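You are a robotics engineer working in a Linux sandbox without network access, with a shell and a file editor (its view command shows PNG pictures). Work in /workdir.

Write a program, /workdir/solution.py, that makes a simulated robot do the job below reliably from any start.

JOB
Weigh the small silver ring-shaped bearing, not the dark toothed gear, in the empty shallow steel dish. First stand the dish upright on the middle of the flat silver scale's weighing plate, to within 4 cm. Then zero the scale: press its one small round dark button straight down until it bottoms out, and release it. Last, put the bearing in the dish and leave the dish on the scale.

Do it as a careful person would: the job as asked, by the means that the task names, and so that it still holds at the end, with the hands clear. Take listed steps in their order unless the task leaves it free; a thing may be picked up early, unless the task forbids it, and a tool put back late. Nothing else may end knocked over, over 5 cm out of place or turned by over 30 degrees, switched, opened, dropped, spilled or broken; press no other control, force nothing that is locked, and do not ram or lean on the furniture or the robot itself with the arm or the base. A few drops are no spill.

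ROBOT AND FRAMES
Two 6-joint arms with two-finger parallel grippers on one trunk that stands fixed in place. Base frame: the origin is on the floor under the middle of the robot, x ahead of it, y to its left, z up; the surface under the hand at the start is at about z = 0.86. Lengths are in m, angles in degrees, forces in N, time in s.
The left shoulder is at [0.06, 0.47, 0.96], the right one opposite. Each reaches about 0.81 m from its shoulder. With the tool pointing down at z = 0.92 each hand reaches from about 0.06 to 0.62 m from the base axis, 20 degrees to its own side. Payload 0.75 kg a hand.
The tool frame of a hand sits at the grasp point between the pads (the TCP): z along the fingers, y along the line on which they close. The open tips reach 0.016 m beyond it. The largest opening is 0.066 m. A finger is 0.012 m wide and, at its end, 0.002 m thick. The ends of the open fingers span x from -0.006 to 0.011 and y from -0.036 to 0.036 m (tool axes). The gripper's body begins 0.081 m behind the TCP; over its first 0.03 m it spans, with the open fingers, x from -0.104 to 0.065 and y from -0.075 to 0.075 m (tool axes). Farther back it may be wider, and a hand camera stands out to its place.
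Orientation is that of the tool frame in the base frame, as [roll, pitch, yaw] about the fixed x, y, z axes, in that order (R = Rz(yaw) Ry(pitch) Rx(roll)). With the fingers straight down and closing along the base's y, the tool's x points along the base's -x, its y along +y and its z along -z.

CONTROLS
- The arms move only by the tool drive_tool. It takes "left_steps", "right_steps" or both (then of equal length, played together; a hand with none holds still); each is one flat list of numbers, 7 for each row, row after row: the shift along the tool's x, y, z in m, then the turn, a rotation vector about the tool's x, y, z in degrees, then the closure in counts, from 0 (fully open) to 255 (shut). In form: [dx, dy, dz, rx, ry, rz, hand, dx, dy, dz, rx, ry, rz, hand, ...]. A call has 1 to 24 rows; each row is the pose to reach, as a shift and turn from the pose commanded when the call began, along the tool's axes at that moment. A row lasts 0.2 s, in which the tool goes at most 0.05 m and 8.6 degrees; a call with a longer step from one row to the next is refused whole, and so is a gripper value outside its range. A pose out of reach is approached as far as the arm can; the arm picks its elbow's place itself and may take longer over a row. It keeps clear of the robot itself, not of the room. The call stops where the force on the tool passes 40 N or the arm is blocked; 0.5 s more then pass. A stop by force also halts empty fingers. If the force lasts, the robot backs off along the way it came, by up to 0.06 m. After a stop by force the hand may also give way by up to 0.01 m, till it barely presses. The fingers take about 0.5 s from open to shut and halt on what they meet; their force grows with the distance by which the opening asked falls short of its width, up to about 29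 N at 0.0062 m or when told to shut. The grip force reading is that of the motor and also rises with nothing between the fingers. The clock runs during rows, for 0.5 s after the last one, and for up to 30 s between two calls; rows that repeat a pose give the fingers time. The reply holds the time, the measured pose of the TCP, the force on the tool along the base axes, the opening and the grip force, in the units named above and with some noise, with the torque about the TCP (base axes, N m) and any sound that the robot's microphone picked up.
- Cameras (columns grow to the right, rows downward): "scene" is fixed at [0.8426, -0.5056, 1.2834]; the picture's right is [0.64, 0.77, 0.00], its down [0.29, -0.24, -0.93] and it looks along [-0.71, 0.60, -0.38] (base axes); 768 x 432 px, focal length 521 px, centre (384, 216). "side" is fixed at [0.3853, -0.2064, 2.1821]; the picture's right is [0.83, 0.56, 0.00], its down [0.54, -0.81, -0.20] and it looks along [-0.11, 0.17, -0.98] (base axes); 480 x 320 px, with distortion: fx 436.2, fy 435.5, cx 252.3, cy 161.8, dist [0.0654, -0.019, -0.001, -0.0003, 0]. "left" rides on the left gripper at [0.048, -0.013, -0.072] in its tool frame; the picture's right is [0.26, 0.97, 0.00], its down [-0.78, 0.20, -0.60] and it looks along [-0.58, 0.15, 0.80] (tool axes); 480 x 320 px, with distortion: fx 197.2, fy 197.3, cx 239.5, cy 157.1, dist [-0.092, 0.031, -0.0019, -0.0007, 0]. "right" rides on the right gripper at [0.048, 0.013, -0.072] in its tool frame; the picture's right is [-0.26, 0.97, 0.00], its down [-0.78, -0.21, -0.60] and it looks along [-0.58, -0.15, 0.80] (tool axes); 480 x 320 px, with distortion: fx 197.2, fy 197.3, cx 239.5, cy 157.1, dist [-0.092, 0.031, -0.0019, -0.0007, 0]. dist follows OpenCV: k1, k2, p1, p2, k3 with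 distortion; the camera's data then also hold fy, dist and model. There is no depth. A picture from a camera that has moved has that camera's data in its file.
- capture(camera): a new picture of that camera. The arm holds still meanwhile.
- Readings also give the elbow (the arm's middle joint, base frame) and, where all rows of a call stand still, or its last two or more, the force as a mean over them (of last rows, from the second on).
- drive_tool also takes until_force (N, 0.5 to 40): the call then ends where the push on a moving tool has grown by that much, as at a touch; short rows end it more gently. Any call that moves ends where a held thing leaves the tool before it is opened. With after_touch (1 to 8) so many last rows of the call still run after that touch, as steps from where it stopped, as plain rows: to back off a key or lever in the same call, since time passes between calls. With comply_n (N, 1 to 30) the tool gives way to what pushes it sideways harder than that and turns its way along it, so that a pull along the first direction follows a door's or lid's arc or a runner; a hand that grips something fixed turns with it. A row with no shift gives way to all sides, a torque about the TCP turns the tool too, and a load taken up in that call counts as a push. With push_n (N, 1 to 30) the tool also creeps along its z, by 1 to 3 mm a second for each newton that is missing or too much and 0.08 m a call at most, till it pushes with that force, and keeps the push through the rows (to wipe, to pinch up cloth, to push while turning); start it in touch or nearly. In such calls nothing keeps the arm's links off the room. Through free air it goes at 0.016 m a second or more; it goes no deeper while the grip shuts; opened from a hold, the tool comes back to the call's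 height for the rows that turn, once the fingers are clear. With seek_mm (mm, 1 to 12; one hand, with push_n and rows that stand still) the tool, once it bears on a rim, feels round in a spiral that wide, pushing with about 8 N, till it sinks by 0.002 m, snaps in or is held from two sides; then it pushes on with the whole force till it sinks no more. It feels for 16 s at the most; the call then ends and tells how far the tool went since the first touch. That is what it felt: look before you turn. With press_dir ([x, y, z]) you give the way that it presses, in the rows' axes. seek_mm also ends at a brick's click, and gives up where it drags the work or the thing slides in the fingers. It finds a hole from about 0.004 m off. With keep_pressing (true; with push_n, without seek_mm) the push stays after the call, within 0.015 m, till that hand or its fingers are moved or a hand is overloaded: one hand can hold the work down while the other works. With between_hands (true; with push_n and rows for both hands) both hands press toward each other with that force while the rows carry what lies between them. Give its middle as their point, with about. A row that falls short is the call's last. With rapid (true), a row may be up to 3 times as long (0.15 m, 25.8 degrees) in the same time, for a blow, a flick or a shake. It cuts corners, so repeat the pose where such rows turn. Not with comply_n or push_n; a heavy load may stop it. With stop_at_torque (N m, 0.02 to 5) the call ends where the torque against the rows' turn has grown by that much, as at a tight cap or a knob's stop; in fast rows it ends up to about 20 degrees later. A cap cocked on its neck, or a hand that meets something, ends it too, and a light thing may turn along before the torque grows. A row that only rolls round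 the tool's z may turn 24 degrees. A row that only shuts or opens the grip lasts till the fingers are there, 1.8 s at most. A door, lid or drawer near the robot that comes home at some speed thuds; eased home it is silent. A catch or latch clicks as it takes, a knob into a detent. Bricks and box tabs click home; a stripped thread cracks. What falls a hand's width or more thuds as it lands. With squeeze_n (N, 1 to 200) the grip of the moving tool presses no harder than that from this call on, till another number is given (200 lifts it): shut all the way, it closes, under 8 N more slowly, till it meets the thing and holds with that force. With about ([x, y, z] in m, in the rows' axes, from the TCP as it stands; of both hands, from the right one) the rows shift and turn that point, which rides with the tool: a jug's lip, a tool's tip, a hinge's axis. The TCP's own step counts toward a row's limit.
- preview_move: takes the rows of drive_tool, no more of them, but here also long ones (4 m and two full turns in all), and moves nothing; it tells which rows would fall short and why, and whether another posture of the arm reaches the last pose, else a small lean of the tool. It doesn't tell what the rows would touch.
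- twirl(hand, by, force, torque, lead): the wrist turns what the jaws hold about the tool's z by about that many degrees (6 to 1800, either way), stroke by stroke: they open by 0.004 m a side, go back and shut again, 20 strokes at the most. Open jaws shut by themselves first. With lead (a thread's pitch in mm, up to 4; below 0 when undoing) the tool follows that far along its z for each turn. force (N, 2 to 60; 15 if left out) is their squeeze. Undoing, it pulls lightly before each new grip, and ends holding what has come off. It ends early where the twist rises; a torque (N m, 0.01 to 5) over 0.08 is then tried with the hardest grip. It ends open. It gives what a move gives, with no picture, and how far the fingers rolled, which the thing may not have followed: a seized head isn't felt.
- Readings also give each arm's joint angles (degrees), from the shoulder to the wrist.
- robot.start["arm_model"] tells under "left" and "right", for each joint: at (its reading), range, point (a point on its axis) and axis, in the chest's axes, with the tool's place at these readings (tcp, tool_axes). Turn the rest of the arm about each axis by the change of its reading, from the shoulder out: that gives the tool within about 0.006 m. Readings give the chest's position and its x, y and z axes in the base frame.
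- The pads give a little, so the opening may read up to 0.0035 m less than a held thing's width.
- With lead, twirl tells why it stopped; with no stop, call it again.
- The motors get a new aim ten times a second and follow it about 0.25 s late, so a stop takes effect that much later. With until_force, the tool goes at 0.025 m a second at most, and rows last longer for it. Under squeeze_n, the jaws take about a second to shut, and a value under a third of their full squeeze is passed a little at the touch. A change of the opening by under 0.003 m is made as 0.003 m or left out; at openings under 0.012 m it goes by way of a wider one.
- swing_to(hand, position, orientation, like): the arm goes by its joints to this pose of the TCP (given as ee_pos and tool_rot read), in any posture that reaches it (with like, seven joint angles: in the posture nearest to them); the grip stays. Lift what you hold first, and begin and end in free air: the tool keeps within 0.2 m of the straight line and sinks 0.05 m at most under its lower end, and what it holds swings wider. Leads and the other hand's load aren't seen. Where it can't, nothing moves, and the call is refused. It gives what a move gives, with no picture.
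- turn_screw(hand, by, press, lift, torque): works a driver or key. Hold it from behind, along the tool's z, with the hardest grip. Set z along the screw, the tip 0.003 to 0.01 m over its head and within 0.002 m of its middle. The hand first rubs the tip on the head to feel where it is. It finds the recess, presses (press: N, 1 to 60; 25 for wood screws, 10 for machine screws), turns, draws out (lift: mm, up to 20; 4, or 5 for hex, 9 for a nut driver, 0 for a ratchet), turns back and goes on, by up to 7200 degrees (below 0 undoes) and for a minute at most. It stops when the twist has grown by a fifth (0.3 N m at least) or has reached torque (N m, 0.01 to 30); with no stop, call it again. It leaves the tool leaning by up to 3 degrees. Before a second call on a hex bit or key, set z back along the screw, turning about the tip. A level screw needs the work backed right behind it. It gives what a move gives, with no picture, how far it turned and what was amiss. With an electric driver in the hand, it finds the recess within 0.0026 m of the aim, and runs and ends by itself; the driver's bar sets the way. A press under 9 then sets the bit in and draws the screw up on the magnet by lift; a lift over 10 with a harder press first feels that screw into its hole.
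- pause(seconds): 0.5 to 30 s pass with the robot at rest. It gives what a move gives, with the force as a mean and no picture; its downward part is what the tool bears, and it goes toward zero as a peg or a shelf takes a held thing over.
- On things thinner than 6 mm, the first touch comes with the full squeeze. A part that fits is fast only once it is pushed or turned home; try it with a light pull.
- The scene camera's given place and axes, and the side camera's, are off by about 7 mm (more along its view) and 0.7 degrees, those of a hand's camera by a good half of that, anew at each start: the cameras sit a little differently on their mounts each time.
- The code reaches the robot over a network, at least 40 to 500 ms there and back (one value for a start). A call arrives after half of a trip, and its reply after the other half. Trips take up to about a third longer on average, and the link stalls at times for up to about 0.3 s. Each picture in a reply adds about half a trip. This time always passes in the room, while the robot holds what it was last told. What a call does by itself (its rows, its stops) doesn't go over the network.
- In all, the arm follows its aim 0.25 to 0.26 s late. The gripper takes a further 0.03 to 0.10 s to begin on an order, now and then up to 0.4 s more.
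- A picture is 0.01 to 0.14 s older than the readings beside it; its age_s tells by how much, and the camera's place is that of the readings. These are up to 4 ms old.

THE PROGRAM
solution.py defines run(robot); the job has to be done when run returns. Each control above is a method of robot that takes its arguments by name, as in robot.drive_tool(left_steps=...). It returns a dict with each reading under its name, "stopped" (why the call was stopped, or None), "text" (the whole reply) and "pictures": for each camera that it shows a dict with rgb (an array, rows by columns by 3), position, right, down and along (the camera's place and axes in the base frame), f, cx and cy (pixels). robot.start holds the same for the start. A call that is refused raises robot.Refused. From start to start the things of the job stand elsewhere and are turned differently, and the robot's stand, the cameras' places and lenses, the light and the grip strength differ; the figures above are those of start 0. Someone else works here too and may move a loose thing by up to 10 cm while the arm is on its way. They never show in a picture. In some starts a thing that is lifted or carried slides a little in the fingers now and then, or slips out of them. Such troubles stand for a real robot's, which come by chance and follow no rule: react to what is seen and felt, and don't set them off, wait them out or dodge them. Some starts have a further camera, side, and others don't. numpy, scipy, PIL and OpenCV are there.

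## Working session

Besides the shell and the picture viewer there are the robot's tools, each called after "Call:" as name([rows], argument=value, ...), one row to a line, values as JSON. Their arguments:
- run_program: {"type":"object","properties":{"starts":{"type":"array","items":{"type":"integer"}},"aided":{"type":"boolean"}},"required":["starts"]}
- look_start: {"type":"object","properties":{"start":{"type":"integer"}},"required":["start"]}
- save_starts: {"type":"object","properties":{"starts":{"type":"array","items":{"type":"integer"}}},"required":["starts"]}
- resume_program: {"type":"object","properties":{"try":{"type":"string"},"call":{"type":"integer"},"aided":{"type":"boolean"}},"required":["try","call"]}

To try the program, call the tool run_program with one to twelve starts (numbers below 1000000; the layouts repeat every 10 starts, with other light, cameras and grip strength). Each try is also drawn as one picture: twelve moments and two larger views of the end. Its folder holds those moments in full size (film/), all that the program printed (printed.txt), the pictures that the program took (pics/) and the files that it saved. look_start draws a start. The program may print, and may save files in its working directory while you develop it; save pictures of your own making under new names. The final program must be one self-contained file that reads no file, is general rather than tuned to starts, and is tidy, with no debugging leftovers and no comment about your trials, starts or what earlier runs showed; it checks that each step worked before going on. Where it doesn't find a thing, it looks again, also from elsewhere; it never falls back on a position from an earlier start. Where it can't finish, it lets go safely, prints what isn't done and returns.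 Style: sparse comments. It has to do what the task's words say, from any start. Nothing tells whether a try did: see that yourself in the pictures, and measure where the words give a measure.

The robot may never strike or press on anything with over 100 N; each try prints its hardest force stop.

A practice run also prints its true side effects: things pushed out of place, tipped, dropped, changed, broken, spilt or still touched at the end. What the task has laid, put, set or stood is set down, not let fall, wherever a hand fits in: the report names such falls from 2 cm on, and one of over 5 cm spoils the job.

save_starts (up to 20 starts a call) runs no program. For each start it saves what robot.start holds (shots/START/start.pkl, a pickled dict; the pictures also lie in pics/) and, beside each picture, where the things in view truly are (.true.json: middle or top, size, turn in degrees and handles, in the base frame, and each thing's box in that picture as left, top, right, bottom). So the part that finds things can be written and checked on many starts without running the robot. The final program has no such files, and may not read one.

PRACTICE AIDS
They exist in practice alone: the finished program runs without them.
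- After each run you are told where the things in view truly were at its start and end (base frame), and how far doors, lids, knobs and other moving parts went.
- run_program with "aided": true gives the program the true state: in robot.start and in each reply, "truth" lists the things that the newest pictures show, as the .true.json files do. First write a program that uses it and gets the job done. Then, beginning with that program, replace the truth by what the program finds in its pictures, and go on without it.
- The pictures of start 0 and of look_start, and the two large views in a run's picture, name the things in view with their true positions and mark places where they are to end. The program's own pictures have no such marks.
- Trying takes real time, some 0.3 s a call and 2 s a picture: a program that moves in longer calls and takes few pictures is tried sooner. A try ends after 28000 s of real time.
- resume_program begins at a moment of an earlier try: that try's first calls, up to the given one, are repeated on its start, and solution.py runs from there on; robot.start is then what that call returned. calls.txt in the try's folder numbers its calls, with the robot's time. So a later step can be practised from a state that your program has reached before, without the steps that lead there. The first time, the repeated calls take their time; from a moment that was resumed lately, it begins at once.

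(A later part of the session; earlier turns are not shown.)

```bash
cd /workdir; wc -l dev/*.py; cat dev/control.py
```

```text
    8 dev/build.py
   10 dev/cams.py
   88 dev/collect.py
  417 dev/control.py
  106 dev/core.py
   16 dev/dishset.py
   31 dev/ev.py
   22 dev/ev2.py
   27 dev/ev3.py
   17 dev/ev4.py
   33 dev/fing.py
   41 dev/fric.py
   33 dev/geo.py
   24 dev/hub.py
   18 dev/hub2.py
   46 dev/hub3.py
   32 dev/logs.py
    9 dev/lsc.py
   19 dev/mont.py
   28 dev/prof.py
   13 dev/reach.py
   19 dev/sc2.py
   11 dev/showlog.py
  347 dev/vision.py
  318 dev/vision_old.py
   51 dev/wrap.py
 1784 total
class Setback(Exception):
    """A step did not work; the job goes on from a fresh look."""


class NotFound(Exception):
    pass


def pointing(yaw, lean=np.zeros(3)):
    """Tool axes with the fingers down and turned by yaw, then the wrist tipped toward lean by its length in rad."""
    return turn(np.cross(UP, lean)) @ turn(yaw * UP) @ np.diag([-1.0, 1.0, -1.0])


def heading(vector):
    return np.arctan2(vector[1], vector[0])


@dataclass
class Load:
    """A held thing, its place in the tool's axes, the opening at the grip, and the pose at which it was taken."""
    thing: Found
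    offset: np.ndarray
    width: float
    tip: np.ndarray
    rot: np.ndarray


class Hand:
    """An arm, steered by the point between its fingertips. Its read axes are corrected by the tilt that it has seen."""

    def __init__(self, robot, side):
        self.robot, self.side = robot, side
        start = robot.start
        joint = np.array(start["arm_model"][side]["point"][1])
        self.shoulder = start["chest position"] + joint @ start["chest axes"]
        self.home = np.array([self.shoulder[0] + 0.2, 0.68 * self.shoulder[1], BENCH_Z + 0.22])
        self.tilt, self.opening, self.load = np.eye(3), OPEN, None
        self.read(start)
        self.command = self.axes
        view = View(start["pictures"][side])
        self.camera_pos, self.camera_rot = (view.pos - self.tcp) @ self.axes, self.axes.T @ view.rot
        self.camera_shift, self.camera_score = np.zeros(3), 0.0

    @property
    def rot(self):
        return self.tilt @ self.axes

    @property
    def tip(self):
        return self.tcp + self.rot @ TIP

    def read(self, reply):
        self.tcp = np.array(reply[self.side + "_ee_pos"])
        self.axes = Rotation.from_euler("xyz", reply[self.side + "_tool_rot"], degrees=True).as_matrix()
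        self.width, self.force = reply[self.side + "_grip_width"], np.array(reply[self.side + "_wrist_force"])

    def view(self, picture):
        view = View(picture)
        self.axes = view.rot @ self.camera_rot.T
        self.tcp = view.pos - self.axes @ self.camera_pos
        if self.camera_score < 0.8 and self.width > OPEN - 0.001:
            shift, score = fit_fingers(view, self.tcp, self.axes)
            if score > self.camera_score:
                self.camera_shift, self.camera_score = shift, score
        view.pos, view.rot = self.tcp + self.rot @ (self.camera_pos + self.camera_shift), self.tilt @ view.rot
        hide_fingers(view, self.tcp, self.rot, self.width)
        return view

    def look(self):
        return self.view(self.robot.capture(camera=self.side)["pictures"][self.side])

    def level(self, view, found):
        """Learns the hand's tilt from a thing that lies level, and turns the view and the thing to match."""
        correction = turn(np.cross(found.rot[:, 2], UP))
        if (correction @ self.tilt)[2, 2] > np.cos(np.radians(9)):
            self.tilt = correction @ self.tilt
            for thing in (view, found):
                thing.pos, thing.rot = self.tcp + correction @ (thing.pos - self.tcp), correction @ thing.rot

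    def inward(self, point):
        return unit(flat(self.shoulder - point))

    def stretch(self, tip, rot):
        return np.linalg.norm(tip - WRIST_TO_TIP * self.tilt.T @ rot[:, 2] - self.shoulder)

    def over(self, point, distance, yaw):
        """The pose that aims the fingers at point from that far, leaning only as much as the reach demands."""
        for lean in np.radians(np.arange(0, 46, 2)):
            rot = pointing(yaw, lean * self.inward(point))
            if self.stretch(point - distance * rot[:, 2], rot) < REACH:
                break
        return point - distance * rot[:, 2], rot

    def drive(self, shift=np.zeros(3), spin=np.zeros(3), pace=0.035, rest=1, **options):
        """Shifts the commanded pose and turns it by a rotation vector, both given in base axes."""
        count = max(1, int(np.ceil(max(np.linalg.norm(shift) / pace, np.linalg.norm(spin) / 0.12))))
        shares = np.minimum(np.arange(1, min(count + rest, 24) + 1) / count, 1)
        steps = np.outer(shares, np.r_[shift @ self.command, np.degrees(spin @ self.command)])
        rows = np.c_[steps, np.full(len(steps), 255 * (1 - self.opening / OPEN))]
        reply = self.robot.drive_tool(**{self.side + "_steps": rows.ravel().tolist()}, **options)
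        self.read(reply)
        self.command = turn(shares[-1] * spin) @ self.command
        if reply["stopped"] or Rotation.from_matrix(self.command.T @ self.axes).magnitude() > 0.08:
            self.command = self.axes
        if self.load:
            self.load.thing.pos = self.tip + self.rot @ self.load.offset
            if self.width < 0.4 * self.load.width:
                self.load = None
                raise Setback(f"the {self.side} hand lost its load")
        if reply["stopped"]:
            raise Setback(f"the {self.side} arm was stopped: {reply['stopped']}")
        return reply

    def spin_to(self, rot):
        return Rotation.from_matrix(self.tilt.T @ rot @ self.axes.T).as_rotvec()

    def move(self, tip, rot, within=0.015, pace=0.035):
        for _ in range(4):
            self.drive(tip - rot @ TIP - self.tcp, self.spin_to(rot), pace)
            miss = np.linalg.norm(tip - self.tip)
            if miss < within:
                return
        if miss > 0.03:
            raise Setback(f"the {self.side} hand did not get to its place")

    def travel(self, tip, rot, within=0.015):
        if apart(tip, self.tip) > 0.04 and self.tip[2] < TRAVEL_Z - 0.02:
            self.move(*self.over(flat(self.tip) + TRAVEL_Z * UP, 0, heading(-self.rot[:, 0])), within=0.025)
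        if apart(tip, self.tip) > 0.04 and tip[2] < TRAVEL_Z - 0.02:
            self.move(tip + (TRAVEL_Z - tip[2]) * UP, rot, within=0.025)
        self.move(tip, rot, within)

    def carry(self, tip, rot):
        for stop in path(np.array([self.tip, tip]), 0.07)[1:-1]:
            self.move(stop, rot, within=0.025, pace=0.02)
        self.move(tip, rot, within=0.005, pace=0.02)

    def lower(self, goal, rot, beyond, way=-UP):
        """Creeps to goal and that far beyond it; true if a touch ended that, felt as growing lag and force."""
        start, lag, friction = self.tip, 0.0, None
        while (left := (goal - self.tip) @ way) > 0.002 - beyond:
            if friction is None and left < 0.015 and (self.tip - start) @ way > 0.010:
                lag, friction = 0.0, -self.force @ way
            before, step = self.tip, min(np.clip(left - 0.005, 0.0025, 0.008), left + beyond)
            self.drive(step * way + 0.7 * (goal - before - left * way), 0.5 * self.spin_to(rot))
            lag, push = max(0.0, lag + 0.85 * step - (self.tip - before) @ way), -self.force @ way
            if friction is None:
                touched = lag > 0.02 or lag > 0.003 and push > 22
            else:
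                touched = lag > 0.005 or lag > 0.001 and push > friction + 6
                friction += 0.5 * (push - friction) * (lag < 0.001)
            if touched:
                self.drive(-min(lag + 0.001, 0.008) * way)
                return True
        return False

    def open_to(self, opening):
        self.opening, self.load = opening, None
        self.drive(rest=3)

    def grasp(self, thing, least, most):
        self.open_to(0.0)
        if not least < self.width < most:
            self.open_to(AJAR)
            raise Setback(f"the {self.side} hand missed its grip")
        self.load = Load(thing, (thing.pos - self.tip) @ self.rot, self.width, self.tip, self.rot)

    def withdraw(self):
        self.move(self.tip - 0.06 * self.rot[:, 2], self.rot, within=0.025, pace=0.015)
        self.open_to(OPEN)

    def let_go(self):
        """Sets a load down where it was taken, and backs the hand off."""
        if self.load:
            tip, rot = self.load.tip, self.load.rot
            if apart(tip, self.tip) > 0.02:
                self.move(self.tip + 0.015 * UP, self.rot, within=0.008)
                self.carry(flat(tip) + self.tip[2] * UP, rot)
            self.lower(tip, rot, 0.015)
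            self.open_to(AJAR)
        if self.opening < OPEN:
            self.withdraw()

    def park(self):
        if np.linalg.norm(self.tip - self.home) > 0.04:
            self.travel(self.home, pointing(0), within=0.03)


@dataclass(frozen=True)
class Kind:
    name: str
    find: Callable
    height: float
    distance: float
    focus: tuple = (0.0, 0.0, 0.0)

    def anywhere(self, view):
        return self.find(view, np.r_[BENCH_MIDDLE, BENCH_Z + self.height], BENCH_HALF)


THE_SCALE = Kind("scale", find_scale, SCALE_HEIGHT, 0.185, (0.02, 0.045, 0.0))
THE_DISH = Kind("dish", find_dish, DISH_HEIGHT, 0.14)
THE_BEARING = Kind("bearing", find_bearing, BEARING_HEIGHT, 0.13)


def yaw_for(found):
    return np.clip(heading(found.rot[:, 0]), -1.4, 1.4)


def wall_grip(hand, rim, side, lean):
    """The pose that pinches the flared wall of a dish with that rim centre, on the given side of it."""
    rot = pointing(heading(side) % np.pi - np.pi / 2, lean * side)
    return rim + GRIP_RADIUS * side - GRIP_DEPTH * UP, rot


def clear_yaw(view, bearing, dish, scale):
    """The turn of the hand at which both fingers come down on bare bench, away from the dish and the button."""
    yaws = np.radians(np.arange(-90, 91, 10))
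    zones = np.vstack([grid([0, side * 0.031, -BEARING_HEIGHT], [0.010, 0.012], 0.002) for side in (-1, 1)])
    spots = bearing.pos + zones.reshape(-1, 3) @ turn(yaws[:, None] * UP).transpose(0, 2, 1)
    tones, seen = view.at(spots)
    wood = tones[..., 1] / (tones[..., 0] + 25) > 0.45
    taken = np.where(seen, ~wood, 0.3) + (apart(spots, dish.pos) < DISH_RADIUS + 0.015) + (apart(spots, scale.pos) < 0.02)
    return yaws[np.argmin(taken.mean(1) + 0.02 * np.abs(yaws))]


class Job:
    def __init__(self, robot):
        self.robot = robot
        self.todo = "stand the dish on the scale, zero the scale, put the bearing in the dish"
        self.hands = [Hand(robot, side) for side in ("left", "right")]
        pictures = robot.start["pictures"]
        self.cameras = [name for name in ("scene", "side") if name in pictures]
        views = [View(pictures[name]) for name in self.cameras] + [h.view(pictures[h.side]) for h in self.hands]
        self.last = {kind: best_of(map(kind.anywhere, views)) for kind in (THE_SCALE, THE_DISH, THE_BEARING)}
        self.presses, self.clicked, self.zeroed = 0, False, False

    def nearest(self, point):
        return min(self.hands, key=lambda hand: apart(hand.shoulder, point))

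    def look_from(self, hand, point, distance, yaw):
        for other in self.hands:
            if other is not hand:
                other.park()
        hand.travel(*hand.over(point, distance, yaw), within=0.02)
        return hand.look()

    def guesses(self, kind):
        last = self.last[kind]
        yield last
        for name in self.cameras:
            yield kind.anywhere(View(self.robot.capture(camera=name)["pictures"][name]))
        middle = np.r_[BENCH_MIDDLE - [0.06, 0], BENCH_Z]
        spots = (middle + [x, y, 0] for x in (-0.11, 0, 0.11) for y in (-0.36, -0.12, 0.12, 0.36))
        for spot in sorted(spots, key=lambda spot: apart(spot, last.pos if last else middle)):
            yield kind.anywhere(self.look_from(self.nearest(spot), spot, 0.21, 0))

    def locate(self, kind, hand=None):
        """Finds a thing from straight above: where it was last seen, else where a wider search suggests."""
        for guess in filter(None, self.guesses(kind)):
            for _ in range(3):
                point = guess.place(kind.focus)
                looker = hand or self.nearest(point)
                view = self.look_from(looker, point, kind.distance, yaw_for(guess))
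                foot = np.clip(guess.pos[2] - kind.height, BENCH_Z, BENCH_Z + SCALE_HEIGHT)
                guess = kind.find(view, flat(guess.pos) + (foot + kind.height) * UP, 0.13)
                if guess is None:
                    break
                if apart(guess.place(kind.focus), point) < 0.045:
                    if kind is THE_SCALE:
                        looker.level(view, guess)
                    self.last[kind] = guess
                    return guess, view, looker
        raise NotFound(f"the {kind.name} was not found")

    def confirm(self, kind, hand, slack):
        """Finds a thing again from where the hand is now."""
        near = self.last[kind].pos
        found = kind.find(hand.look(), near, slack + 0.015)
        if found is None or apart(found.pos, near) > slack:
            raise Setback(f"the {kind.name} is not where it was")
        self.last[kind] = found
        return found

    def plan_dish(self, hands, dish, scale):
        """A hand, a side of the dish and a lean with which it can be taken and stood on the plate."""
        rim = scale.place(PLATE + [0.003, 0, DISH_HEIGHT])
        hands = sorted(hands, key=lambda hand: hand.inward(rim) @ (scale.pos - rim))
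        for lean, hand in itertools.product(np.radians([17, 21, 25, 30]), hands):
            side = hand.inward(rim)
            poses = [wall_grip(hand, centre + 0.02 * UP, side, lean) for centre in (dish.pos, rim)]
            if max(hand.stretch(*pose) for pose in poses) < REACH + 0.012:
                return hand, side, lean, rim
        # Neither hand reaches both: stand the dish next to the scale first.
        hand, rim = self.nearest(dish.pos), rim + 0.21 * unit(flat(dish.pos - rim)) - SCALE_HEIGHT * UP
        return hand, hand.inward(rim), np.radians(21), rim

    def place_dish(self, dish, scale):
        hand = self.plan_dish(self.hands, dish, scale)[0]
        scale = self.locate(THE_SCALE, hand)[0]
        dish = self.locate(THE_DISH, hand)[0]
        _, side, lean, rim = self.plan_dish([hand], dish, scale)
        tip, rot = wall_grip(hand, dish.pos, side, lean)
        hand.move(tip - 0.055 * rot[:, 2], rot, within=0.012)
        tip += flat(self.confirm(THE_DISH, hand, 0.025).pos - dish.pos)
        hand.open_to(AJAR)
        if hand.lower(tip, rot, 0.0, rot[:, 2]):
            if hand.tip[2] > tip[2] + 0.015:
                raise Setback("the fingers met the dish's rim")
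            hand.move(hand.tip - 0.01 * rot[:, 2], rot, within=0.004)
        hand.grasp(self.last[THE_DISH], 0.0008, 0.015)
        goal = wall_grip(hand, rim, side, lean)[0] + (hand.tip[2] - tip[2]) * UP
        lifted = hand.tip + 0.04 * UP
        hand.move(lifted, rot, within=0.006, pace=0.01)
        hand.carry(flat(goal) + lifted[2] * UP, rot)
        if not hand.lower(goal, rot, 0.03):
            raise Setback("the dish found nothing to stand on")
        hand.open_to(AJAR)
        hand.withdraw()

    def press_button(self, hand):
        scale = self.last[THE_SCALE]
        yaw = yaw_for(scale)
        for distance in (0.08, 0.034):
            hand.move(*hand.over(scale.place(BUTTON_HEIGHT * UP), distance, yaw), within=0.012)
            scale = self.confirm(THE_SCALE, hand, 0.02)
        hand.open_to(0.0)
        tip, rot = hand.over(scale.place((BUTTON_HEIGHT + 0.010) * UP), 0, yaw)
        if hand.lower(tip, rot, 0.0):
            raise Setback("the fingers met something above the button")
        reply = hand.drive(rest=15, push_n=8, press_dir=(-UP @ hand.command).tolist())
        self.presses, self.clicked = self.presses + 1, "click" in reply["text"]
        hand.withdraw()

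    def take_bearing(self, hand, yaw):
        bearing = self.last[THE_BEARING]
        for distance in (0.06, 0.025):
            hand.move(*hand.over(bearing.pos, distance, yaw), within=0.012)
            bearing = self.confirm(THE_BEARING, hand, 0.02)
        hand.open_to(AJAR)
        tip, rot = hand.over(bearing.pos - BEARING_HEIGHT * UP, 0, yaw)
        for _ in range(3):
            if not hand.lower(tip, rot, 0.012) or hand.tip[2] > tip[2] + 0.008:
                break
            bearing = self.confirm(THE_BEARING, hand, 0.012)
            tip = bearing.pos - BEARING_HEIGHT * UP
            if np.all(np.abs((tip - hand.tip) @ hand.rot[:, :2]) < [0.003, 0.006]):
                return hand.grasp(bearing, BEARING_WIDTH - 0.005, BEARING_WIDTH + 0.004)
            hand.move(tip + 0.022 * UP, rot, within=0.005)
        raise Setback("the fingers did not come down round the bearing")

    def put_bearing(self, hand, yaw):
        top = self.last[THE_SCALE].pos[2]
        above, rot = hand.over(flat(self.last[THE_DISH].pos) + (top + DISH_HEIGHT + 0.028) * UP, 0, yaw)
        hand.move(flat(hand.tip) + above[2] * UP, hand.rot, within=0.008, pace=0.015)
        hand.carry(above, rot)
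        floor = flat(self.confirm(THE_DISH, hand, 0.025).pos) + (top + DISH_FLOOR) * UP
        if not hand.lower(floor, rot, 0.02) or hand.tip[2] > floor[2] + 0.02:
            raise Setback("the bearing did not meet the dish's floor")
        hand.open_to(AJAR)
        hand.withdraw()

    def advance(self):
        """Looks at how things stand and does the first step that is still missing; true when none is."""
        scale, view, hand = self.locate(THE_SCALE)
        digits, plate = count_digits(view, scale), scale.place(PLATE)
        dish = find_dish(view, plate + DISH_HEIGHT * UP, 0.06) if self.presses or digits != 1 else None
        self.last[THE_DISH] = dish = dish or self.locate(THE_DISH)[0]
        self.zeroed |= self.presses > 0 and (digits == 1 or self.clicked and (digits == 0 or self.presses > 2))
        if apart(dish.pos, plate) > (0.032 if self.zeroed else 0.022) or apart(dish.pos, scale.pos) < 0.102 and not self.zeroed:
            self.todo = "stand the dish on the scale, zero the scale, put the bearing in the dish"
            bearing = self.last[THE_BEARING]
            if bearing is None or apart(bearing.pos, dish.pos) > 0.06:
                self.presses, self.zeroed = 0, False
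            self.place_dish(dish, scale)
        elif not self.zeroed:
            self.todo = "zero the scale, put the bearing in the dish"
            self.press_button(hand)
        else:
            self.todo = "put the bearing in the dish"
            bearing, view, hand = self.locate(THE_BEARING)
            if apart(bearing.pos, dish.pos) < 0.06:
                print("digits", digits)  #DEV
                return True
            yaw = clear_yaw(view, bearing, dish, scale)
            self.take_bearing(hand, yaw)
            self.put_bearing(hand, yaw)
        return False

    def attempt(self, action):
        try:
            return action()
        except (Setback, self.robot.Refused) as trouble:
            print(f"Setback: {trouble}.")
            return False

    def let_go(self):
        for hand in self.hands:
            for _ in range(3):
                if self.attempt(hand.let_go) is None:
                    break


def run(robot):
    job, done = Job(robot), False
    try:
        for _ in range(16):
            done = job.attempt(job.advance)
            job.let_go()
            if done:
                break
    except NotFound as trouble:
        print(f"Giving up: {trouble}.")
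    job.let_go()
    for hand in job.hands:
        job.attempt(hand.park)
    print("Done: the bearing lies in the dish on the zeroed scale." if done else f"Not done: {job.todo}.")
```

```bash
cd /workdir; cat dev/vision.py; cat dev/build.py; cat dev/wrap.py
```

```text
import itertools
from dataclasses import dataclass
from operator import attrgetter
from typing import Callable

import cv2
import numpy as np
from scipy.spatial.transform import Rotation

BENCH_Z = 0.86
BENCH_MIDDLE, BENCH_HALF = np.array([0.42, 0.0]), np.array([0.26, 0.56])

# The scale's frame: origin on its top face under the button, x toward the plate, y toward the display.
SCALE_HEIGHT = 0.018
SCALE_BOX = np.array([[-0.024, -0.030], [0.196, 0.140]])
SCALE_CORNER = 0.019
PLATE = np.array([0.104, 0.055, 0.0])
DISPLAY, DISPLAY_HALF = np.array([0.0, 0.055, 0.0]), np.array([0.012, 0.030, 0.0])
DIGIT_WIDTH = 0.0099
BUTTON_RADIUS, BUTTON_HEIGHT = 0.009, 0.003

DISH_RADIUS, DISH_HEIGHT, DISH_FLOOR = 0.074, 0.042, 0.013
GRIP_RADIUS, GRIP_DEPTH = 0.0635, 0.021
BEARING_HEIGHT, BEARING_WIDTH, SEAL = 0.009, 0.028, (0.0090, 0.0118)

OPEN, AJAR = 0.066, 0.046
TIP = np.array([0.0033, 0.0, 0.016])
WRIST_TO_TIP, REACH = 0.216, 0.585
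TRAVEL_Z = BENCH_Z + 0.11
UP = np.array([0.0, 0.0, 1.0])
LIGHT, WARM, GREEN = np.eye(3)


def turn(vector):
    return Rotation.from_rotvec(vector).as_matrix()


def unit(vector):
    return vector / (np.linalg.norm(vector, axis=-1, keepdims=True) + 1e-12)


def flat(vector):
    return vector * [1, 1, 0]


def apart(a, b):
    return np.linalg.norm((a - b)[..., :2], axis=-1)


def sample(image, uv):
    places = np.asarray(uv, np.float32).reshape(-1, 2)
    count = len(places)
    places = np.vstack([places, np.zeros((-count % 1000, 2), np.float32)]).reshape(-1, 1000, 2)
    values = cv2.remap(image, places, None, cv2.INTER_LINEAR)
    return values.reshape((-1,) + image.shape[2:])[:count].reshape(np.shape(uv)[:-1] + image.shape[2:])


def grid(centre, half, step):
    x, y = (np.arange(-int(h / step), int(h / step) + 1) * step for h in np.broadcast_to(half, 2))
    return np.stack(np.meshgrid(x, y, [0.0], indexing="ij"), -1)[:, :, 0] + centre


def arc(centre, radius, count, start=0, end=360):
    angles = np.radians(np.linspace(start, end, count + 1))
    return np.array(centre) + radius * np.c_[np.cos(angles), np.sin(angles), 0 * angles]


def path(corners, step):
    legs = [np.linspace(a, b, int(np.linalg.norm(b - a) / step) + 2)[:-1] for a, b in zip(corners, corners[1:])]
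    return np.vstack(legs + [corners[-1:]])


class View:
    """A picture, its camera, and the pixels that the fingers leave free."""

    def __init__(self, picture):
        self.pos = np.array(picture["position"], float)
        self.rot = Rotation.from_matrix(np.array([picture[k] for k in ("right", "down", "along")]).T).as_matrix()
        self.focal = np.array([picture["f"], picture.get("fy", picture["f"])])
        self.centre = np.array([picture["cx"], picture["cy"]])
        self.dist = np.array(picture.get("dist", np.zeros(5)), float)
        r, g, b = cv2.split(np.asarray(picture["rgb"], np.float32))
        self.tones = cv2.GaussianBlur(cv2.merge([(r + g + b) / 3, r - b, g - (r + b) / 2]), (0, 0), 0.6)
        self.free = np.zeros(r.shape, np.float32)
        self.free[2:-2, 2:-2] = 1

    def project(self, points):
        q = (points - self.pos) @ self.rot
        x, y = np.moveaxis(np.clip(q[..., :2] / np.maximum(q[..., 2:], 1e-6), -4, 4), -1, 0)
        k1, k2, p1, p2, k3 = self.dist
        s = np.minimum(x * x + y * y, 3.0)
        gain = 1 + s * (k1 + s * (k2 + s * k3))
        u = x * gain + 2 * p1 * x * y + p2 * (s + 2 * x * x)
        v = y * gain + 2 * p2 * x * y + p1 * (s + 2 * y * y)
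        return np.stack([u, v], -1) * self.focal + self.centre

    def at(self, points):
        uv = self.project(points)
        return sample(self.tones, uv), sample(self.free, uv) > 0.99

    def edges(self, uv, normal, weights, reach):
        """The strongest step of the expected kind along each normal: its offset, its strength, and if it is in view."""
        offsets = np.arange(-reach - 1.5, reach + 1.6, 0.5)
        line = uv[:, None] + normal[:, None] * offsets[:, None]
        side = normal[:, None, ::-1] * [1, -1]
        tones = sum(sample(self.tones, line + k * side) for k in (-1, 0, 1)) / 3
        slope = tones[:, 4:] - tones[:, :-4]
        response = np.einsum("nkc,nc->nk", slope, weights)
        seen = sample(self.free, line) > 0.99
        seen = seen[:, 4:] & seen[:, :-4]
        response[~seen] = np.inf
        peaks = (response[:, 1:-1] > response[:, :-2]) & (response[:, 1:-1] >= response[:, 2:]) & seen[:, 1:-1]
        response[~seen] = 0
        strengths, offsets = peaks * response[:, 1:-1], offsets[3:-3]
        best = np.argmax(strengths * np.exp(-0.5 * (offsets / reach) ** 2), 1)
        rows = np.arange(len(uv))
        a, b, c = (response[rows, best + k] for k in range(3))
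        shift = offsets[best] + 0.25 * np.clip((a - c) / np.minimum(a - 2 * b + c, -1e-6), -1, 1)
        return shift, strengths[rows, best], seen[:, seen.shape[1] // 2]


class Shape:
    """Curves of a thing, each as (points, the change of tones across it)."""

    def __init__(self, *curves):
        parts = []
        for index, (points, weights) in enumerate(curves):
            n = len(points) - 1
            parts.append((points[:-1], unit(np.gradient(points, axis=0))[:-1], np.tile(weights, (n, 1)), [index] * n))
        self.points, self.tangents, self.weights, self.curve = map(np.concatenate, zip(*parts))


@dataclass
class Found:
    pos: np.ndarray
    rot: np.ndarray
    score: float = 0.0
    seen: np.ndarray = None
    matched: np.ndarray = None

    def place(self, local):
        return self.pos + local @ self.rot.T


def fit(view, shape, pos, rot, spread, reaches, faint=5.0):
    """The pose near (pos, rot) that lays the shape on the picture's edges; spread is its uncertainty in m and rad."""
    spread = np.array(spread, float)
    x = np.zeros(6)

    def pose(x):
        return pos + x[:3] * spread[:3], turn(x[3:] * spread[3:]) @ rot

    def pixels(x, points=shape.points):
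        p, r = pose(x)
        return view.project(p + points @ r.T)

    for reach in reaches:
        uv = pixels(x)
        normal = unit(pixels(x, shape.points + 1e-4 * shape.tangents) - uv)[:, ::-1] * [-1, 1]
        shift, strength, seen = view.edges(uv, normal, shape.weights, reach)
        found = seen & (strength > faint)
        target = uv + normal * shift[:, None]
        weight = found * np.minimum(1, strength / (3 * faint)) / (0.6 * reach) ** 2
        for stage in (0.8, 0.5, 0.35, 0.35):
            uv = pixels(x)
            miss = np.sum((target - uv) * normal, 1)
            jac = np.stack([np.sum((pixels(x + 1e-3 * e) - uv) * normal, 1) * 1e3 for e in np.eye(6)], 1)
            w = weight / (1 + (miss / (stage * reach)) ** 2) ** 2
            x = x + np.linalg.solve(jac.T @ (jac * w[:, None]) + np.eye(6), jac.T @ (w * miss) - x)
    good = found & (np.abs(miss) < 0.6 * reach)
    count = np.bincount(shape.curve, seen)
    matched = np.bincount(shape.curve, good) / np.maximum(count, 1)
    result = Found(*pose(x), seen=count / np.bincount(shape.curve), matched=matched)
    result.dbg = dict(uv=uv, good=good, seen=seen, target=target, normal=normal, miss=miss, x=x, strength=strength)  #DEV
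    return result


def finger_edges(width, side, length):
    outer = np.array([0.0081, side * (width / 2 + 0.0026), TIP[2]])
    inner = np.array([-0.0013, side * (width / 2 - 0.0003), TIP[2]])
    front, back = np.array([0.21, side * 0.41, -1]), np.array([-0.356, side * 0.097, -1])
    return [np.linspace(outer + length * front, outer + 0.002 * front, 15),
            np.linspace([outer[0] - 0.001, *inner[1:]], inner + [0.001, 0, 0], 9),
            np.linspace(inner + 0.002 * back, inner + length * back, 15)]


def scale_shape():
    (x0, y0), (x1, y1) = SCALE_BOX + [[SCALE_CORNER], [-SCALE_CORNER]]
    corners = [arc([x, y, 0], SCALE_CORNER, 5, 90 * k, 90 * k + 90)
               for k, (x, y) in enumerate([(x1, y1), (x0, y1), (x0, y0), (x1, y0)])]
    outline = path(np.vstack(corners + [corners[0][:1]]), 0.006)
    display = DISPLAY + DISPLAY_HALF * np.array([[1, 1, 0], [-1, 1, 0], [-1, -1, 0], [1, -1, 0], [1, 1, 0]])
    return Shape((arc([0, 0, 0.002], BUTTON_RADIUS, 28), LIGHT), (path(display, 0.003), -2.5 * GREEN),
                 (outline, 0.6 * WARM))


FINGERS = Shape(*[(edge[::side], LIGHT) for side in (-1, 1) for edge in finger_edges(OPEN, side, 0.03)])
SCALE = scale_shape()
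BEARING = Shape((arc([0, 0, 0], SEAL[0], 30), -LIGHT), (arc([0, 0, 0], SEAL[1], 40), LIGHT))


def correlate(image, kernel):
    return cv2.filter2D(image.astype(np.float32), -1, kernel.astype(np.float32), borderType=cv2.BORDER_CONSTANT)


def ring_match(light, seen, step, radii, levels):
    """Normalised correlation of a top view with a round pattern that is given by its radial profile."""
    r = np.linalg.norm(grid(0, radii[-1], step), axis=-1)
    weight = ((r >= radii[0]) & (r <= radii[-1])).astype(float)
    weight /= weight.sum()
    pattern = np.interp(r, radii, levels)
    pattern -= np.sum(weight * pattern)
    variance = np.maximum(correlate(light * light, weight) - correlate(light, weight) ** 2, 0) + 25
    match = correlate(light, weight * pattern) / np.sqrt(variance * np.sum(weight * pattern ** 2))
    return match * (correlate(seen, weight) > 0.85)


def peaks(score, gap, least, count):
    tops = np.argwhere((score == cv2.dilate(score, np.ones((2 * gap + 1,) * 2, np.uint8))) & (score > least))
    return sorted(map(tuple, tops), key=lambda index: -score[index])[:count]


def best_of(candidates, least=0.0):
    return max((found for found in candidates if found and found.score > least), key=attrgetter("score"), default=None)


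def find_scale(view, near, half):
    step = 0.00125
    points = grid(near, half, step)
    tones, seen = view.at(points)
    match = ring_match(tones[..., 0], seen, step, [0.004, 0.008, 0.010, 0.0145], [0, 0, 1, 1])
    turns = turn(np.radians(np.arange(0, 360, 4))[:, None] * UP)
    window = grid(DISPLAY, [0.009, 0.024], 0.003).reshape(-1, 3)
    frame = np.vstack([np.linspace([x, 0.02, 0], [x, 0.09, 0], 15) for x in (-0.018, 0.019)]
                      + [np.linspace([-0.012, y, 0], [0.012, y, 0], 6) for y in (0.017, 0.098)])
    guesses = []
    for index in peaks(match, 6, 0.4, 25):
        (inside, visible), (around, _) = (view.at(points[index] + local @ turns.transpose(0, 2, 1))
                                          for local in (window, frame))
        green = inside[..., 2].mean(1) - np.percentile(around[..., 2], 70, axis=1)
        score = (green - 0.2 * np.abs(inside[..., 1].mean(1) - 15)) * visible.mean(1)
        guesses.append((score.max() * match[index], points[index], turns[score.argmax()]))
    candidates = []
    for _, pos, rot in sorted(guesses, key=lambda guess: -guess[0])[:3]:
        found = fit(view, SCALE, pos, rot, [0.01, 0.01, 0.015, 0.07, 0.07, 0.1], [9, 7, 5, 3, 2, 2])
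        found.score = np.min(found.matched / [1, 1, 0.75] * np.minimum(1, found.seen / [0.7, 0.6, 0.2]))
        candidates.append(found)
    return best_of(candidates, 0.5)


def slopes(view, points):
    """A top view's gradients of brightness and of warmth as complex numbers, where it looks like steel, and is seen."""
    tones, seen = view.at(points)
    light, warm, green = np.moveaxis(tones, -1, 0)
    layers = cv2.GaussianBlur(np.dstack([np.log(light + 10), warm / (light + 25)]), (0, 0), 0.8)
    seen = cv2.erode(seen.astype(np.uint8), np.ones((5, 5), np.uint8))
    slope = seen[..., None] * (np.gradient(layers, axis=0) + 1j * np.gradient(layers, axis=1))
    return slope[..., 0], slope[..., 1], seen * (warm < 0.3 * light + 8) * (green < 12) * (light > 45), seen


def dish_match(view, rims, step):
    """For each rim centre, how well the rim's two edges, the floor's edge and the floor's radial sheen agree."""
    spokes = grid(0, 0.08, step) @ [1, 1j, 0]
    r, outward = np.abs(spokes), np.exp(1j * np.angle(spokes))

    def mean(field, seen, weight, way=1.0):
        kernel = way * weight / weight.sum()
        total = correlate(field.real, kernel.real) + correlate(field.imag, kernel.imag)
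        return total / np.maximum(correlate(seen, weight / weight.sum()), 0.6)

    def soft(slope, knee):
        return slope / np.hypot(np.abs(slope), knee)

    inner, outer, floor = (np.exp(-0.5 * ((r - radius) / step) ** 2) for radius in (0.0685, DISH_RADIUS, 0.0635))
    light, warm, steel, seen = slopes(view, rims)
    inside = np.minimum(1, mean(steel, seen, r < 0.065) / 0.85)
    match = mean(soft(light, 0.03), seen, inner, outward) + mean(soft(warm, 0.03), seen, outer, outward)
    match += mean(soft(light, 0.03) ** 2, seen, outer, outward ** 2)
    light, _, _, seen = slopes(view, rims - 0.036 * UP)
    match += mean(soft(light, 0.02) ** 2, seen, floor, outward ** 2)
    match += mean(soft(light, 0.008) ** 2, seen, (r < 0.042) / np.maximum(r, 0.008), -outward ** 2)
    return match * inside ** 2


def find_dish(view, near, half):
    step, rise = 0.0015, max(0.004, 0.022 * (view.pos[2] - near[2]))
    levels = round(min(0.018, 0.15 * np.max(half)) / rise)
    candidates = []
    for level in rise * np.arange(-levels, levels + 1):
        rims = grid(near + level * UP, np.add(half, 0.08), step)
        match = dish_match(view, rims, step) * np.all(np.abs(rims - near)[..., :2] <= half, -1)
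        index = np.unravel_index(match.argmax(), match.shape)
        candidates.append(Found(rims[index], np.eye(3), match[index] - 5 * abs(level)))
    return best_of(candidates, 1.2)


def find_bearing(view, near, half):
    step = 0.0008
    points = grid(near, half, step)
    tones, seen = view.at(points)
    sizes, profile = (0.88, 1.0, 1.13), np.array([0.0068, 0.0082, 0.0104, 0.0126, 0.0140])
    matches = [ring_match(tones[..., 0], seen, step, profile * size, [1, 1, 0, 1, 1]) for size in sizes]
    match, size = np.max(matches, 0), np.argmax(matches, 0)
    candidates = []
    for index in peaks(match, 8, 0.25, 6):
        pos = view.pos + (points[index] - view.pos) / sizes[size[index]]
        found = fit(view, BEARING, pos, np.eye(3), [0.01, 0.01, 0.02, 0.05, 0.05, 1e-6], [3, 2, 2], faint=2.0)
        inner, seal, outer = (view.at(found.place(arc([0, 0, 0], r, 36)))[0] for r in (0.0078, 0.0104, 0.0130))
        ringed = np.mean(np.minimum(inner[:, 0], outer[:, 0]) > 1.06 * seal[:, 0] + 1)
        grey = np.median(seal[:, 1]) < 0.5 * np.median(outer[:, 0]) and np.median(outer[:, 0]) > 60
        found.score = match[index] * ringed * found.matched.min() * grey
        candidates.append(found)
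    return best_of(candidates, 0.2)


def count_digits(view, scale):
    """The number of digits on the display, from the length of its text; 0 if it cannot be read."""
    step = 0.0005
    tones, seen = view.at(scale.place(grid(DISPLAY, [0.008, 0.027], step)))
    light = tones[..., 0]
    ink = 1 - np.percentile(light, 10, axis=0) / (np.percentile(light, 85) + 1)
    if not seen.all() or ink.max() < 0.2:
        return 0
    return max(0, round(np.ptp(np.flatnonzero(ink > 0.5 * ink.max())) * step / DIGIT_WIDTH) - 2)


def fit_fingers(view, pos, rot):
    """How far the camera truly sits from its given place on the hand, from the open fingertips' outline."""
    candidates = []
    for shift in itertools.product((-0.004, 0.0, 0.004), repeat=3):
        found = fit(view, FINGERS, pos + rot @ shift, rot, [0.004] * 3 + [1e-6] * 3, [6, 3, 2], faint=10.0)
        darkest = view.at(found.place(FINGERS.points * [0.7, 1.03, 1] + [0.001, 0, -0.002]))[0][:, 0]
        found.score = found.matched.mean() * np.mean(darkest < 75)
        candidates.append(found)
    best = best_of(candidates, 0.5)
    return (rot.T @ (pos - best.pos), best.score) if best else (np.zeros(3), 0.0)


def hide_fingers(view, pos, rot, width):
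    mask = np.zeros(view.free.shape, np.uint8)
    for side in (-1, 1):
        front, tip, back = finger_edges(width, side, 0.065)
        ends = np.vstack([front[-1] + 0.002 * unit(front[-1] - front[0]), tip[[0, -1]]])
        root = [[x, side * (width / 2 + y), z] for x, z in ((0.018, -0.03), (-0.022, -0.045)) for y in (0, 0.042)]
        for part in (np.vstack([front, ends, back]), np.vstack([root, front[0], back[-1]])):
            cv2.fillConvexPoly(mask, cv2.convexHull(view.project(pos + part @ rot.T).astype(np.int32)), 1)
    view.free[cv2.dilate(mask, np.ones((7, 7), np.uint8)) > 0] = 0
import sys
src=open('dev/vision.py').read().rstrip()+'\n\n\n'+open('dev/control.py').read()
if 'final' in sys.argv:
    src=''.join(l for l in src.splitlines(True) if '#DEV' not in l)
else:
    src+='\n\n'+open('dev/wrap.py').read()
    for extra in sys.argv[1:]: src+='\n\n'+open(extra).read()
open('solution.py','w').write(src); compile(src,'solution.py','exec')
import pickle, sys, traceback, time
np.set_printoptions(precision=4, suppress=True, linewidth=250)
_run = run
_LOG, _OUT = [], open('out.txt', 'w')
def _say(*a): print(*a, file=_OUT, flush=True)
def _where():
    f, names = sys._getframe(2), []
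    while f and f.f_code.co_name != '_run' and f.f_code.co_name != 'run':
        if f.f_code.co_name not in ('attempt', 'advance', 'wrapped', '_drive', '<genexpr>'): names.append(f.f_code.co_name)
        f = f.f_back
    return '/'.join(names[::-1])
_drive0 = Hand.drive
class _Spy:
    def __init__(s, robot): s.r = robot; s.start = robot.start; s.Refused = robot.Refused
    def drive_tool(s, **k):
        o = s.r.drive_tool(**k); h = 'left' if 'left_steps' in k else 'right'
        last = np.array(k[h + '_steps'][-7:])
        extra = [l for l in o['text'].split('\n') if not l.startswith(('left', 'right', 'chest', 'time'))]
        _say(f"{_where():44s}", h[0], 't%.1f' % o['time'], 'cmd', (last[:3] * 1000).round(1), 'p', np.array(o[h + '_ee_pos']), 'f', np.array(o[h + '_wrist_force']), 'w', o[h + '_grip_width'], o['stopped'] or '', extra or '')
        _LOG.append(('move', _where(), h, {a: b for a, b in o.items() if a != 'pictures'})); return o
    def capture(s, camera):
        o = s.r.capture(camera=camera); _LOG.append(('cap', _where(), camera, dict(o)))
        _say(f"{_where():44s}", 'CAPTURE', sum(x[0] == 'cap' for x in _LOG) - 1, camera)
        s.truth = {t['name']: t for t in o.get('truth', [])}; return o
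_TRUE = dict(scale=('parts scale tare button', -0.001), dish=('steel parts dish', 0.021), bearing=('flanged bearing', 0.005))
def _watch(name, fn):
    def wrapped(view, near, half):
        f = fn(view, near, half); t = getattr(_SPY, 'truth', {}).get(_TRUE[name][0])
        _LOG.append(('find', name, dict(pos=view.pos, rot=view.rot, free=view.free > 0, near=near, half=half), f and dict(vars(f))))
        _say('    find', name, *(['None'] if f is None else ['%.2f' % f.score, f.pos] + ([f.matched.round(2), f.seen.round(2), Rotation.from_matrix(f.rot).as_rotvec(degrees=True).round(1)] if name == 'scale' else [])),
             *([] if not (t and f) else ['err', ((f.pos - t['centre'] - _TRUE[name][1] * UP) * 1000).round(1)]))
        return f
    return wrapped
find_dish = _watch('dish', find_dish)
THE_SCALE = Kind(**{**vars(THE_SCALE), 'find': _watch('scale', find_scale)})
THE_DISH = Kind(**{**vars(THE_DISH), 'find': find_dish})
THE_BEARING = Kind(**{**vars(THE_BEARING), 'find': _watch('bearing', find_bearing)})
def _tell(fn):
    def wrapped(*a):
        r = fn(*a); _say('    ', fn.__name__, r); return r
    return wrapped
count_digits, clear_yaw, fit_fingers = _tell(count_digits), _tell(clear_yaw), _tell(fit_fingers)
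_print = print
def print(*a, **k):
    _print(*a, **k)
    if 'file' not in k: _print('>>>', *a, file=_OUT, flush=True)
def run(robot):
    global _SPY
    _SPY = _Spy(robot)
    try: _run(_SPY)
    finally: pickle.dump(_LOG, open('log.pkl', 'wb'))
```

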